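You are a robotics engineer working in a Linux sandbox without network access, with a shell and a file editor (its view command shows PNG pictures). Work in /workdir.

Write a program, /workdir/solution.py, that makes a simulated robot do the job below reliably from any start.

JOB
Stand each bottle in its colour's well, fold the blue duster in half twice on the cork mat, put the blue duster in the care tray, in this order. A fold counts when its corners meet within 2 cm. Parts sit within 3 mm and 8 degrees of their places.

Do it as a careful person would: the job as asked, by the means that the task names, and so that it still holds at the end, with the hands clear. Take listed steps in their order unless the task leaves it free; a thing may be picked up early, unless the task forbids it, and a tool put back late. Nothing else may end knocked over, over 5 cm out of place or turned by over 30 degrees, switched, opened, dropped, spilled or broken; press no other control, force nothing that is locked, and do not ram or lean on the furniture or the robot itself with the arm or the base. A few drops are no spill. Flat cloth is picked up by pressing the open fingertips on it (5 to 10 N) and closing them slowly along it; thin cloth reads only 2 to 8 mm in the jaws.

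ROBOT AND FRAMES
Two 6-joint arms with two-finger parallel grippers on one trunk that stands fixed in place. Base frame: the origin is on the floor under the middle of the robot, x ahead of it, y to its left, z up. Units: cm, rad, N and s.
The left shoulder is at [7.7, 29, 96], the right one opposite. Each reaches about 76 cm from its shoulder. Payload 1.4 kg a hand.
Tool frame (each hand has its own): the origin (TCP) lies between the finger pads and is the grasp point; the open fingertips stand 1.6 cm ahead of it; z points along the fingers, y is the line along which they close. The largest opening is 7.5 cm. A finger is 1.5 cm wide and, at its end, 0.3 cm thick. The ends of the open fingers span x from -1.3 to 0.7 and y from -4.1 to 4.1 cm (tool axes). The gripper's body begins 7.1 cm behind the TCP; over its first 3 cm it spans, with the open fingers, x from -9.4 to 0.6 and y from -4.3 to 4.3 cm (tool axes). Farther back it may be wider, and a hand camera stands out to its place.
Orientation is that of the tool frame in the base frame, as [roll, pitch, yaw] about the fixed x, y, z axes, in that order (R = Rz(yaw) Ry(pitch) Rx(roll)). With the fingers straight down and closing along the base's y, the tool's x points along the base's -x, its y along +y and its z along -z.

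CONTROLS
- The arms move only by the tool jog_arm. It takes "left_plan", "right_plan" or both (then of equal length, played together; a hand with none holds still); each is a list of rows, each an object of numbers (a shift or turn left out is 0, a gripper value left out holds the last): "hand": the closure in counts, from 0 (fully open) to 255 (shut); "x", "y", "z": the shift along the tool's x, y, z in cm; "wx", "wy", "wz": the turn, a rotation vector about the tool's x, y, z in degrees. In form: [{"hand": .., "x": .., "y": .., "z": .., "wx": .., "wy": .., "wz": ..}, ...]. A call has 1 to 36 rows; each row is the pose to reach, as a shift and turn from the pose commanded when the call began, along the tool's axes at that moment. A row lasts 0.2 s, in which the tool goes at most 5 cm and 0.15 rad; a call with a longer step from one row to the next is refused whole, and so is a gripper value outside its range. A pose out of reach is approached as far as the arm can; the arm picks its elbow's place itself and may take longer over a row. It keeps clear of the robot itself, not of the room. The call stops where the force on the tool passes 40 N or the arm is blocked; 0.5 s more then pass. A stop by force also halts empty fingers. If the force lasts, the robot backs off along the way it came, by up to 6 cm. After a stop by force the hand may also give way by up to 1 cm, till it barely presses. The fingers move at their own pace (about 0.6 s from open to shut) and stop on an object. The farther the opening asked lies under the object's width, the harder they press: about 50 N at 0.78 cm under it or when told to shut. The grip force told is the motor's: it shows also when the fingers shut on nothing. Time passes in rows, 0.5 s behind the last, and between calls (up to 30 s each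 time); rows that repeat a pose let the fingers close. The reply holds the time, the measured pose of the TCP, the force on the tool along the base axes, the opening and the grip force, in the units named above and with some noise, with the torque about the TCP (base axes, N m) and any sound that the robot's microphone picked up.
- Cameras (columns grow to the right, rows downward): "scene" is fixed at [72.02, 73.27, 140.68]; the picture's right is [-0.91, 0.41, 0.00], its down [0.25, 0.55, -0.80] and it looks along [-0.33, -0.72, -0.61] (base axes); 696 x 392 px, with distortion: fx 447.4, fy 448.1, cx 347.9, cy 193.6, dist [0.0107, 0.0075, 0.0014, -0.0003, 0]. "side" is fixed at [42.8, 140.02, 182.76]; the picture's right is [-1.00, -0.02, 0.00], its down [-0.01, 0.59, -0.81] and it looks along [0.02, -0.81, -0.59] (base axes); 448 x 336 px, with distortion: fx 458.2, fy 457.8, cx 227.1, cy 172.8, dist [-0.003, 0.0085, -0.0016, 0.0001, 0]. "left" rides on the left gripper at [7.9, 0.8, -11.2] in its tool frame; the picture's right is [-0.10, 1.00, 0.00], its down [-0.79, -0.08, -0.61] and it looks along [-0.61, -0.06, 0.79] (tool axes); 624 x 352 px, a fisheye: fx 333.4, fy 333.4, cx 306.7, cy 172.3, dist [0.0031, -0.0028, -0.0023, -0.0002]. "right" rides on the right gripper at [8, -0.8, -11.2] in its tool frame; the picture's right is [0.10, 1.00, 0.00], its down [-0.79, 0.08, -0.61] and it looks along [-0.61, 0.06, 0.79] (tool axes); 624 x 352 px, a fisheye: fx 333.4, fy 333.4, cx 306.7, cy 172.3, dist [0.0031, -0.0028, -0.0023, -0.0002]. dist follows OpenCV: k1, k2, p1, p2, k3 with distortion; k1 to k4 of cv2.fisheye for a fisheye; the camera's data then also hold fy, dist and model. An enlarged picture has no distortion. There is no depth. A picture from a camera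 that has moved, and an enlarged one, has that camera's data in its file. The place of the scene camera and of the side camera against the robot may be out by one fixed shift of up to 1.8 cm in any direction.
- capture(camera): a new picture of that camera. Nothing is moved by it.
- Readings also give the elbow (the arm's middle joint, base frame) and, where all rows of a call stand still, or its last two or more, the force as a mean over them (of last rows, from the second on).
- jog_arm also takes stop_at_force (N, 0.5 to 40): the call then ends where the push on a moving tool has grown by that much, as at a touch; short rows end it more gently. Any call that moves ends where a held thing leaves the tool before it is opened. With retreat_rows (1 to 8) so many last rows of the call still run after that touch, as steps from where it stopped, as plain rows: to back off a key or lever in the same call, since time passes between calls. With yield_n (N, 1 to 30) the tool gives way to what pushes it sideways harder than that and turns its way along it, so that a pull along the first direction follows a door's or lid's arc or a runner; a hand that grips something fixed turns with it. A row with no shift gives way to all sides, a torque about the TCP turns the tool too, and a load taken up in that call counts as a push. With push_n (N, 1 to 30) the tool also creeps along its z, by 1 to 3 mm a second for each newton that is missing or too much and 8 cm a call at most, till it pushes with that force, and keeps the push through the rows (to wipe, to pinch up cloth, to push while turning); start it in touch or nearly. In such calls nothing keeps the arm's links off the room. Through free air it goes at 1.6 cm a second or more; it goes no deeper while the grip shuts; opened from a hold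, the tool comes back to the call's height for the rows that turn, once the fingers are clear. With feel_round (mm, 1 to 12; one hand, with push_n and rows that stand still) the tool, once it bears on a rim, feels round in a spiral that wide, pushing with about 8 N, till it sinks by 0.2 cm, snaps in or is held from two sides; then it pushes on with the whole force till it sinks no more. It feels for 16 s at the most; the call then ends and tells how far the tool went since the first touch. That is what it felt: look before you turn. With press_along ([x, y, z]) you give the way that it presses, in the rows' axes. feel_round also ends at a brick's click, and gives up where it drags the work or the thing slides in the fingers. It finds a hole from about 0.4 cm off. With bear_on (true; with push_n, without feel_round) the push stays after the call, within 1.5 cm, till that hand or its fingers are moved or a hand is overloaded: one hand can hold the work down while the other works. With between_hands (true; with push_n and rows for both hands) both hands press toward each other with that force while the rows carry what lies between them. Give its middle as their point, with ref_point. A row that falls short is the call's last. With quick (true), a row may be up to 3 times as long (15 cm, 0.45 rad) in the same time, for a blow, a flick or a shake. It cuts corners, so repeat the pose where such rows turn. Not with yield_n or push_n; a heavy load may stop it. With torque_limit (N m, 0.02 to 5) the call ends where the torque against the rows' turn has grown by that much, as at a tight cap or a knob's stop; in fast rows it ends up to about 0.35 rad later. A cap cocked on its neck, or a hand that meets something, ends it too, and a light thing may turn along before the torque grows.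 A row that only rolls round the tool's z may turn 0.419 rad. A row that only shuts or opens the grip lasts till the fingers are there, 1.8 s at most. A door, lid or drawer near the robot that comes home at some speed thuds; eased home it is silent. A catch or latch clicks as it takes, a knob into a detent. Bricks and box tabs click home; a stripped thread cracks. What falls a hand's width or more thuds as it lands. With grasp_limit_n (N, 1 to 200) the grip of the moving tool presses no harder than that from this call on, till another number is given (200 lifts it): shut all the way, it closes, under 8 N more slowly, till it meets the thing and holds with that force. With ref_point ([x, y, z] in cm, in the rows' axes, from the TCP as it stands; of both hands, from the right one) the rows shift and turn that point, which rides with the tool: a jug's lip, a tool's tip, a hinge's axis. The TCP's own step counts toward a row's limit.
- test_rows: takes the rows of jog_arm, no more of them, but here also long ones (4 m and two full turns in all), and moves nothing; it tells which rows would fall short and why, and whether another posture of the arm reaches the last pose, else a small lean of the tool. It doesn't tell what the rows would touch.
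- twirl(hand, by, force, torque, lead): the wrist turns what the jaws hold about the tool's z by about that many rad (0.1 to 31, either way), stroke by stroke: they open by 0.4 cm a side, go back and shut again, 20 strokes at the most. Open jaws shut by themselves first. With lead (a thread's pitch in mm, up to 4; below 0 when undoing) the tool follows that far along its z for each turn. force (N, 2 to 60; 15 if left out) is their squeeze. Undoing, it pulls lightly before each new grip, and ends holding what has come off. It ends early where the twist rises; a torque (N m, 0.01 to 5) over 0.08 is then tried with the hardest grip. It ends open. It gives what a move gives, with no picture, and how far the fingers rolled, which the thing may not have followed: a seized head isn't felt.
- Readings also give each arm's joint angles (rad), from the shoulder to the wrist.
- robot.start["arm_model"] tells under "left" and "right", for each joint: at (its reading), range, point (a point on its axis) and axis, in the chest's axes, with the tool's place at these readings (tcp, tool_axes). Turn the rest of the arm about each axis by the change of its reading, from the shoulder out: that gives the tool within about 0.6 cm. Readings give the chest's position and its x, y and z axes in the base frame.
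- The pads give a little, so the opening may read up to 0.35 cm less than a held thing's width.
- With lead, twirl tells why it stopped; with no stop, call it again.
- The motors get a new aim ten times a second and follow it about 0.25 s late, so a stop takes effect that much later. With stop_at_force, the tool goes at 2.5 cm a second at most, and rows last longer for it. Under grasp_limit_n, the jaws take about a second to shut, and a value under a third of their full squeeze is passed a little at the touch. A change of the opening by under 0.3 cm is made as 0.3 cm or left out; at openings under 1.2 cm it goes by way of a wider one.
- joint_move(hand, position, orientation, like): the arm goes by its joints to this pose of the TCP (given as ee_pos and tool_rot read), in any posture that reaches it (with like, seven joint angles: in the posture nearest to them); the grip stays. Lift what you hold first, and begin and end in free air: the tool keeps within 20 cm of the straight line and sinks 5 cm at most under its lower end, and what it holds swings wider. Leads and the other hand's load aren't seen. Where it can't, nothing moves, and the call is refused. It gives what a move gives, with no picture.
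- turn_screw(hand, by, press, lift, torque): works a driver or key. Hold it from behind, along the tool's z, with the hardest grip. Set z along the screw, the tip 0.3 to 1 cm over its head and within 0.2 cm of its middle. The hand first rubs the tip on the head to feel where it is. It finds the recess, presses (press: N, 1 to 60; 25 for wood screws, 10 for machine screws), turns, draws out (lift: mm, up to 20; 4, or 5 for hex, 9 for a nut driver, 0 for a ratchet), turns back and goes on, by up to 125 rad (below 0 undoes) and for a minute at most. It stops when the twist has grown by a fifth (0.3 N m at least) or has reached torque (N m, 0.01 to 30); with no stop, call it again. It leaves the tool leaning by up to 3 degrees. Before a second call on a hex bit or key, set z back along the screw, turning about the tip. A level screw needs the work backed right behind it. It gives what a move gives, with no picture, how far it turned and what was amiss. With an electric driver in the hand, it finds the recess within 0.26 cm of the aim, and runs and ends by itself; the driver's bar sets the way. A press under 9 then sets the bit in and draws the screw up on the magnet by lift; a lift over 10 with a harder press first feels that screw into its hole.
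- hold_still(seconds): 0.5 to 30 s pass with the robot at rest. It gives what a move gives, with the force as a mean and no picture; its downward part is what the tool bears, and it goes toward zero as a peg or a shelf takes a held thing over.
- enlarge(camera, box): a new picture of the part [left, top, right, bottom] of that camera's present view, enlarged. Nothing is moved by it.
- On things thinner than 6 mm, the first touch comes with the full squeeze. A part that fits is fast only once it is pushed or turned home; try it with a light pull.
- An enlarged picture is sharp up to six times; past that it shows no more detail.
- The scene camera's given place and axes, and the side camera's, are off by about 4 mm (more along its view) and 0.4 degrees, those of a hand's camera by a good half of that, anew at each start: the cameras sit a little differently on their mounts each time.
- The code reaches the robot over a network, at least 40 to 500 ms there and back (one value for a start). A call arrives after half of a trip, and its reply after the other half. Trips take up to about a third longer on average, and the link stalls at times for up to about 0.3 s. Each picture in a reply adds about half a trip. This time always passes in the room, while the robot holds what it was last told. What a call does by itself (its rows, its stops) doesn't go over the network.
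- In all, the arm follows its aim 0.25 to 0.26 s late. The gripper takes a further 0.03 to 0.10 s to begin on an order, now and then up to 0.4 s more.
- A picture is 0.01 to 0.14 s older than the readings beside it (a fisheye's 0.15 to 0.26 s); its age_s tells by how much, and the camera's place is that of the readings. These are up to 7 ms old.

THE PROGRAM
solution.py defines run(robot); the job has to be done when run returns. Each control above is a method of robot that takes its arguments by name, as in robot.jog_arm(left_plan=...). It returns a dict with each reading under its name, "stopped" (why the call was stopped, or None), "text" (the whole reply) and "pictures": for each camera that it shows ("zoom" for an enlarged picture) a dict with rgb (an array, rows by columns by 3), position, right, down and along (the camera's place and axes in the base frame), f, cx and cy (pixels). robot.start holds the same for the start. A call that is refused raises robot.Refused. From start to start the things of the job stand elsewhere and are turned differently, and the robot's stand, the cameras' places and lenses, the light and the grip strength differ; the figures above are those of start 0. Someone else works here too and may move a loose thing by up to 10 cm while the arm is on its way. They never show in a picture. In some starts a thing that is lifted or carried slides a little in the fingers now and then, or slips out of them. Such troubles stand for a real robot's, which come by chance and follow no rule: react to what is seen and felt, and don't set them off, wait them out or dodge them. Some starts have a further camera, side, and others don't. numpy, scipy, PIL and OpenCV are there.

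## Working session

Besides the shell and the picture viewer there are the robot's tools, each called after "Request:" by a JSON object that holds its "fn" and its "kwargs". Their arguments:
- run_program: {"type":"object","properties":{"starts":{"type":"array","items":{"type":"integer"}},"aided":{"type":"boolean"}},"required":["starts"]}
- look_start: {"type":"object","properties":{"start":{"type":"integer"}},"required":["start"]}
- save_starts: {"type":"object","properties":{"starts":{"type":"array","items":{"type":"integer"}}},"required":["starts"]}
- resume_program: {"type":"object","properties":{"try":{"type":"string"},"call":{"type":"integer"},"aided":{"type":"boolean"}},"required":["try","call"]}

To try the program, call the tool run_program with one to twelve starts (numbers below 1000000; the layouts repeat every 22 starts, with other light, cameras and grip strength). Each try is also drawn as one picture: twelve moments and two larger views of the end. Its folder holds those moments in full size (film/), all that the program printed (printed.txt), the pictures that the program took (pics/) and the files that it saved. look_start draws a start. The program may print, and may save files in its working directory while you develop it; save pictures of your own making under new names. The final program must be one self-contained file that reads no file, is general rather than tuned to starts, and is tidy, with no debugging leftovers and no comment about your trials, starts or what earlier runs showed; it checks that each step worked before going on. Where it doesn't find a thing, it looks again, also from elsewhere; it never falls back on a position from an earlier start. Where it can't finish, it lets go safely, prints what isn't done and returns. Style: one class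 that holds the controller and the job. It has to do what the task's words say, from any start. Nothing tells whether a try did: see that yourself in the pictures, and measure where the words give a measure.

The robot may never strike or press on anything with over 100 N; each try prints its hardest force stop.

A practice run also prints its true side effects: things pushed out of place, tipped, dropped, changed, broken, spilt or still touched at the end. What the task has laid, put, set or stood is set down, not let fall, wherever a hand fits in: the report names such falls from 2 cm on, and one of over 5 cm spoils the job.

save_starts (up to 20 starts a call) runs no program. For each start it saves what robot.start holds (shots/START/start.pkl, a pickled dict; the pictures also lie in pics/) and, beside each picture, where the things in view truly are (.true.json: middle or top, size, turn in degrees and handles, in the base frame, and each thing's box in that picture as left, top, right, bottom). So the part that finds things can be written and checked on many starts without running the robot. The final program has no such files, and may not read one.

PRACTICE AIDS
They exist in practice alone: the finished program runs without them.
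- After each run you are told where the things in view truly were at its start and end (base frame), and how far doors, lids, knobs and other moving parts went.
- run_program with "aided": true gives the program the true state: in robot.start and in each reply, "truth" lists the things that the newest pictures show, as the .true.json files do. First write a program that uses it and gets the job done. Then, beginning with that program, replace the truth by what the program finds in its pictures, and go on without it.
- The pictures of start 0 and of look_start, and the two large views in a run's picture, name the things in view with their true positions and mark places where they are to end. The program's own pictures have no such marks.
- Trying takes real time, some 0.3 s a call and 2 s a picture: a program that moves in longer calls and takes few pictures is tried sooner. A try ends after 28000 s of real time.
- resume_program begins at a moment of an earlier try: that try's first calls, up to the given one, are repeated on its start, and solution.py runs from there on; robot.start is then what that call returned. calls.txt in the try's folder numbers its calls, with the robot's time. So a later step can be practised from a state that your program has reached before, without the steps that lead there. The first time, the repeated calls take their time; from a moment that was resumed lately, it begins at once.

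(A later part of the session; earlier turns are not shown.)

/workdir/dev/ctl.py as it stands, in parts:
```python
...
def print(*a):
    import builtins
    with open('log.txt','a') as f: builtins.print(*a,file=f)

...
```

```bash
cd /workdir; cat > /tmp/r.py <<'E'
import glob,re,numpy as np
for f in sorted(glob.glob('runs/09[345]_start*/log.txt')):
    L=open(f).read().split('\n')
    for i,l in enumerate(L):
        if l.startswith('RIMS'):
            pre=L[max(0,i-40):i]; post=L[i:i+45]
            g=lambda ls,k:[x for x in ls if x.startswith(k)]
            nip=g(pre,'PINCH nip'); hv=g(pre,'HALVES'); lf=g(pre,'lifted'); pr=g(pre,'pressed'); to=g(pre,'tip off')
            jog=[x for x in pre if 'push_n' in x]
            y=re.search(r'l \[([\d.-]+), ([\d.-]+)',jog[-1]).groups() if jog else ''
            s2=g(post,'EXP laid2'); d=s2[0].split(' d ')[1].split(']')[0].split()[-4:] if s2 else ''
            print(f[5:17].replace('_start',' ').strip('/'),y,'lift',re.sub(r' +',' ',lf[-1][7:]) if lf else '','H',hv[-1].split()[-1] if hv else '','nipw',[n.split()[3] for n in nip],l[5:],' '.join(d))
E
python3 /tmp/r.py
```

```text
093 198 ('38.77', '16.87') lift 0.26 [-0.34 0.34 2.03] H 0.83 nipw ['0.33'] 6.10 6.90 -0.80 2.1 2.6 2.6 2.9
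093 198 ('38.77', '16.87') lift 0.26 [-0.34 0.34 2.03] H 0.83 nipw ['0.33', '0.26'] 6.00 7.40 -1.40 2.1 2.6 2.6 2.9
093 198 ('38.77', '16.87') lift 0.26 [-0.34 0.34 2.03] H 0.83 nipw ['0.33', '0.26', '0.36'] 6.00 6.20 -0.20 2.1 2.6 2.6 2.9
093 199 ('39.22', '11.87') lift 0.29 [-0.89 0.07 3.52] H -0.20 nipw ['0.85'] 7.00 7.40 -0.40 
093 199 ('39.22', '11.87') lift 0.29 [-0.89 0.07 3.52] H -0.20 nipw ['0.85', '0.31'] 7.50 6.40 1.10 
093 199 ('39.22', '11.87') lift 0.29 [-0.89 0.07 3.52] H -0.20 nipw ['0.85', '0.31', '0.29'] 7.80 2.90 4.90 
093 200 ('38.23', '16.9') lift 0.64 [-0.43 -0.14 2.35] H 1.83 nipw ['0.88'] 7.90 6.20 1.70 
093 200 ('38.23', '16.9') lift 0.64 [-0.43 -0.14 2.35] H 1.83 nipw ['0.88', '0.28'] 8.20 6.00 2.20 
093 202 ('43.77', '16.52') lift 0.41 [ 0.15 -0.05 1.99] H 1.27 nipw ['0.34'] 8.10 4.50 3.60 
093 203 ('40.06', '2.49') lift 0.32 [-0.2 -0.02 0.69] H 1.63 nipw ['0.32'] 8.00 5.90 2.10 
093 203 ('39.98', '3.52') lift 0.26 [-0.1 0.05 0.96] H -1.30 nipw ['0.32'] 6.00 8.20 -2.20 
093 203 ('39.66', '2.02') lift 0.54 [-0.1 0.27 1.03] H 1.07 nipw ['0.22'] 8.00 7.20 0.80 10.4 15.2 15.7 24.
093 203 ('39.66', '2.02') lift 0.54 [-0.1 0.27 1.03] H 1.07 nipw ['0.22', '0.19'] 8.10 8.10 0.00 10.4 15.2 15.7 24.
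093 203 ('39.66', '2.02') lift 0.54 [-0.1 0.27 1.03] H 1.07 nipw ['0.22', '0.19', '0.19'] 8.40 6.40 2.00 10.4 15.2 15.7 24.
093 204 ('39.73', '7.18') lift 0.32 [-0.35 0.22 1.53] H -1.10 nipw ['0.32'] 6.00 6.00 0.00 1. 1. 1.2 1.8
093 204 ('39.73', '7.18') lift 0.32 [-0.35 0.22 1.53] H -1.10 nipw ['0.32', '0.34'] 5.90 6.10 -0.20 1. 1. 1.2 1.8
093 204 ('39.73', '7.18') lift 0.32 [-0.35 0.22 1.53] H -1.10 nipw ['0.32', '0.34', '0.42'] 6.10 6.00 0.10 1. 1. 1.2 1.8
093 205 ('39.66', '14.44') lift 0.42 [-0.17 0.25 1.95] H -2.40 nipw ['0.37'] 4.70 8.80 -4.10 
093 205 ('39.69', '12.85') lift 0.78 [ 0.01 -0.08 1.81] H 1.20 nipw ['0.65'] 7.40 6.90 0.50 2.3 3. 3.4 3.6
093 205 ('39.69', '12.85') lift 0.78 [ 0.01 -0.08 1.81] H 1.20 nipw ['0.65', '0.31'] 6.90 7.40 -0.50 2.3 3. 3.4 3.6
093 205 ('39.69', '12.85') lift 0.78 [ 0.01 -0.08 1.81] H 1.20 nipw ['0.65', '0.31', '0.36'] 7.20 7.30 -0.10 2.3 3. 3.4 3.6
093 206 ('37.8', '6.18') lift 0.24 [-0.3 0.09 1.65] H -0.10 nipw ['0.36'] 6.10 6.90 -0.80 
093 206 ('37.8', '6.18') lift 0.24 [-0.3 0.09 1.65] H -0.10 nipw ['0.36', '0.29'] 5.90 6.40 -0.50 
093 206 ('37.8', '6.18') lift 0.24 [-0.3 0.09 1.65] H -0.10 nipw ['0.36', '0.29', '0.38'] 6.50 0.10 6.40 
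093 206 ('38.1', '7.21') lift 0.26 [-0.1 0.17 1.71] H -0.50 nipw ['0.29'] 5.90 7.20 -1.30 1.2 1.5 1.7 1.8
093 206 ('38.1', '7.21') lift 0.26 [-0.1 0.17 1.71] H -0.50 nipw ['0.29', '0.31'] 5.80 7.10 -1.30 1.2 1.5 1.7 1.8
093 206 ('38.1', '7.21') lift 0.26 [-0.1 0.17 1.71] H -0.50 nipw ['0.29', '0.31', '0.36'] 6.00 6.80 -0.80 1.2 1.5 1.7 1.8
093 207 ('38.78', '11.82') lift 0.33 [ 0.42 -0.12 3.69] H 1.57 nipw ['0.37'] 7.40 4.60 2.80 
093 207 ('38.3', '12.81') lift 0.30 [-0.29 0.25 2.15] H -1.40 nipw ['0.30'] 6.60 7.40 -0.80 2.6 2.8 3.6 3.9
093 207 ('38.3', '12.81') lift 0.30 [-0.29 0.25 2.15] H -1.40 nipw ['0.30', '0.26'] 7.10 7.40 -0.30 2.6 2.8 3.6 3.9
093 207 ('38.3', '12.81') lift 0.30 [-0.29 0.25 2.15] H -1.40 nipw ['0.30', '0.26', '0.41'] 7.30 7.00 0.30 2.6 2.8 3.6 3.9
093 208 ('39.86', '11.93') lift 0.33 [0.01 0.27 2.05] H 0.87 nipw ['0.33'] 6.30 6.30 0.00 1.3 1.7 2.2 2.5
093 208 ('39.86', '11.93') lift 0.33 [0.01 0.27 2.05] H 0.87 nipw ['0.33', '0.33'] 6.10 6.00 0.10 1.3 1.7 2.2 2.5
093 208 ('39.86', '11.93') lift 0.33 [0.01 0.27 2.05] H 0.87 nipw ['0.33', '0.33', '0.49'] 6.30 6.00 0.30 1.3 1.7 2.2 2.5
093 219 ('42.98', '2.06') lift 0.24 [-0.28 0.38 1.09] H 0.07 nipw ['0.38'] 6.30 6.30 0.00 
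093 219 ('42.98', '2.06') lift 0.24 [-0.28 0.38 1.09] H 0.07 nipw ['0.38', '0.28'] 6.30 6.90 -0.60 
093 219 ('42.98', '2.06') lift 0.24 [-0.28 0.38 1.09] H 0.07 nipw ['0.38', '0.28', '0.42'] 6.70 4.30 2.40 
094 221 ('37.9', '12.7') lift 0.27 [-0.3 0.2 1.68] H -1.40 nipw ['0.31'] 6.40 6.90 -0.50 1.7 1.8 2.2 2.2
094 221 ('37.9', '12.7') lift 0.27 [-0.3 0.2 1.68] H -1.40 nipw ['0.31', '0.27'] 6.00 7.20 -1.20 1.7 1.8 2.2 2.2
094 221 ('37.9', '12.7') lift 0.27 [-0.3 0.2 1.68] H -1.40 nipw ['0.31', '0.27', '0.34'] 6.00 5.90 0.10 1.7 1.8 2.2 2.2
094 222 ('40.0', '16.95') lift 0.75 [-0.39 0.22 3.08] H 0.67 nipw ['0.30'] 5.90 6.60 -0.70 1.3 1.7 1.7 2.8
094 222 ('40.0', '16.95') lift 0.75 [-0.39 0.22 3.08] H 0.67 nipw ['0.30', '0.33'] 5.70 6.10 -0.40 1.3 1.7 1.7 2.8
094 223 ('39.02', '12.36') lift 0.32 [-0.23 -0.07 4.41] H 0.77 nipw ['0.35'] 6.10 6.20 -0.10 0.8 1.3 1.3 1.4
094 226 ('38.58', '7.13') lift 0.32 [-0.2 0.62 4.31] H -2.10 nipw ['0.35'] 4.30 7.40 -3.10 
094 227 ('37.2', '13.34') lift 0.30 [-0.18 -0.1 2.06] H 0.23 nipw ['0.40'] 6.00 7.20 -1.20 1.9 2.1 2.6 2.8
094 227 ('37.2', '13.34') lift 0.30 [-0.18 -0.1 2.06] H 0.23 nipw ['0.40', '0.33'] 6.10 7.30 -1.20 1.9 2.1 2.6 2.8
094 227 ('37.2', '13.34') lift 0.30 [-0.18 -0.1 2.06] H 0.23 nipw ['0.40', '0.33', '0.35'] 5.50 5.90 -0.40 1.9 2.1 2.6 2.8
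094 228 ('37.77', '6.54') lift 0.29 [-0.34 0.35 3.97] H -1.27 nipw ['0.32'] 5.60 6.20 -0.60 1.8 1.9 2.5 2.7
094 228 ('37.77', '6.54') lift 0.29 [-0.34 0.35 3.97] H -1.27 nipw ['0.32', '0.32'] 5.80 5.80 0.00 1.8 1.9 2.5 2.7
094 230 ('37.57', '12.27') lift 0.29 [-0.16 0.21 2.02] H -2.27 nipw ['0.29'] 5.80 8.30 -2.50 
094 230 ('37.57', '12.27') lift 0.29 [-0.16 0.21 2.02] H -2.27 nipw ['0.29', '0.29'] 4.90 8.00 -3.10 
094 231 ('39.16', '7.41') lift 0.83 [-0.23 0.25 2.94] H -0.67 nipw ['0.35'] 7.10 7.10 0.00 0.9 1.6 1.6 1.9
094 231 ('39.16', '7.41') lift 0.83 [-0.23 0.25 2.94] H -0.67 nipw ['0.35', '0.30'] 6.60 7.10 -0.50 0.9 1.6 1.6 1.9
095 232 ('38.99', '16.71') lift 0.29 [-0.26 -0.1 2.94] H 1.07 nipw ['0.81'] 7.50 6.90 0.60 7.9 13.7 15.4 16.2
095 232 ('39.03', '16.32') lift 0.23 [-0.34 0.05 2.89] H -0.53 nipw ['0.34'] 6.30 5.80 0.50 3.4 3.6 4.3 4.5
095 234 ('40.74', '12.23') lift 0.38 [-0.15 0.23 3.11] H -0.77 nipw ['0.36'] 4.70 7.40 -2.70 
095 234 ('40.12', '12.91') lift 0.22 [-0.29 0.02 3.07] H 0.80 nipw ['0.34'] 6.10 7.40 -1.30 2. 2. 2.1 2.5
095 235 ('39.03', '0.67') lift 0.32 [-0.24 0.3 2.81] H 0.23 nipw ['0.32'] 6.80 7.50 -0.70 1.6 1.9 2.1 2.7
095 236 ('42.87', '16.98') lift 0.38 [-0.52 0.05 2.73] H -1.23 nipw ['0.35'] 6.00 6.40 -0.40 2. 4.4 4.7 4.9
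095 238 ('37.56', '3.2') lift 0.70 [-0.18 0.26 2.14] H -0.07 nipw ['0.35'] 6.30 7.10 -0.80 2.3 2.5 2.8 3.
095 239 ('38.82', '17.94') lift 0.58 [0.17 0.05 2.98] H -1.07 nipw ['0.36'] 6.00 6.20 -0.20 1.9 3.1 3.6 3.7
095 241 ('42.56', '1.91') lift 0.28 [-0.42 0.07 1.79] H -1.20 nipw ['0.28'] 6.20 7.70 -1.50 2.9 3.5 5.6 6.1
095 241 ('42.65', '2.47') lift 0.85 [-0.33 0.17 2.26] H -1.53 nipw ['0.88'] 6.60 8.20 -1.60 8.3 16.6 18.4 20.
095 246 ('43.27', '16.7') lift 0.28 [-0.25 -0.11 3.11] H 0.60 nipw ['0.63'] 6.20 7.30 -1.10 1.8 2.1 2.8 2.9
095 250 ('37.39', '6.11') lift 0.23 [-0.35 0.17 2.76] H -1.43 nipw ['0.35'] 6.60 6.70 -0.10 1.1 1.6 1.8 2.
```

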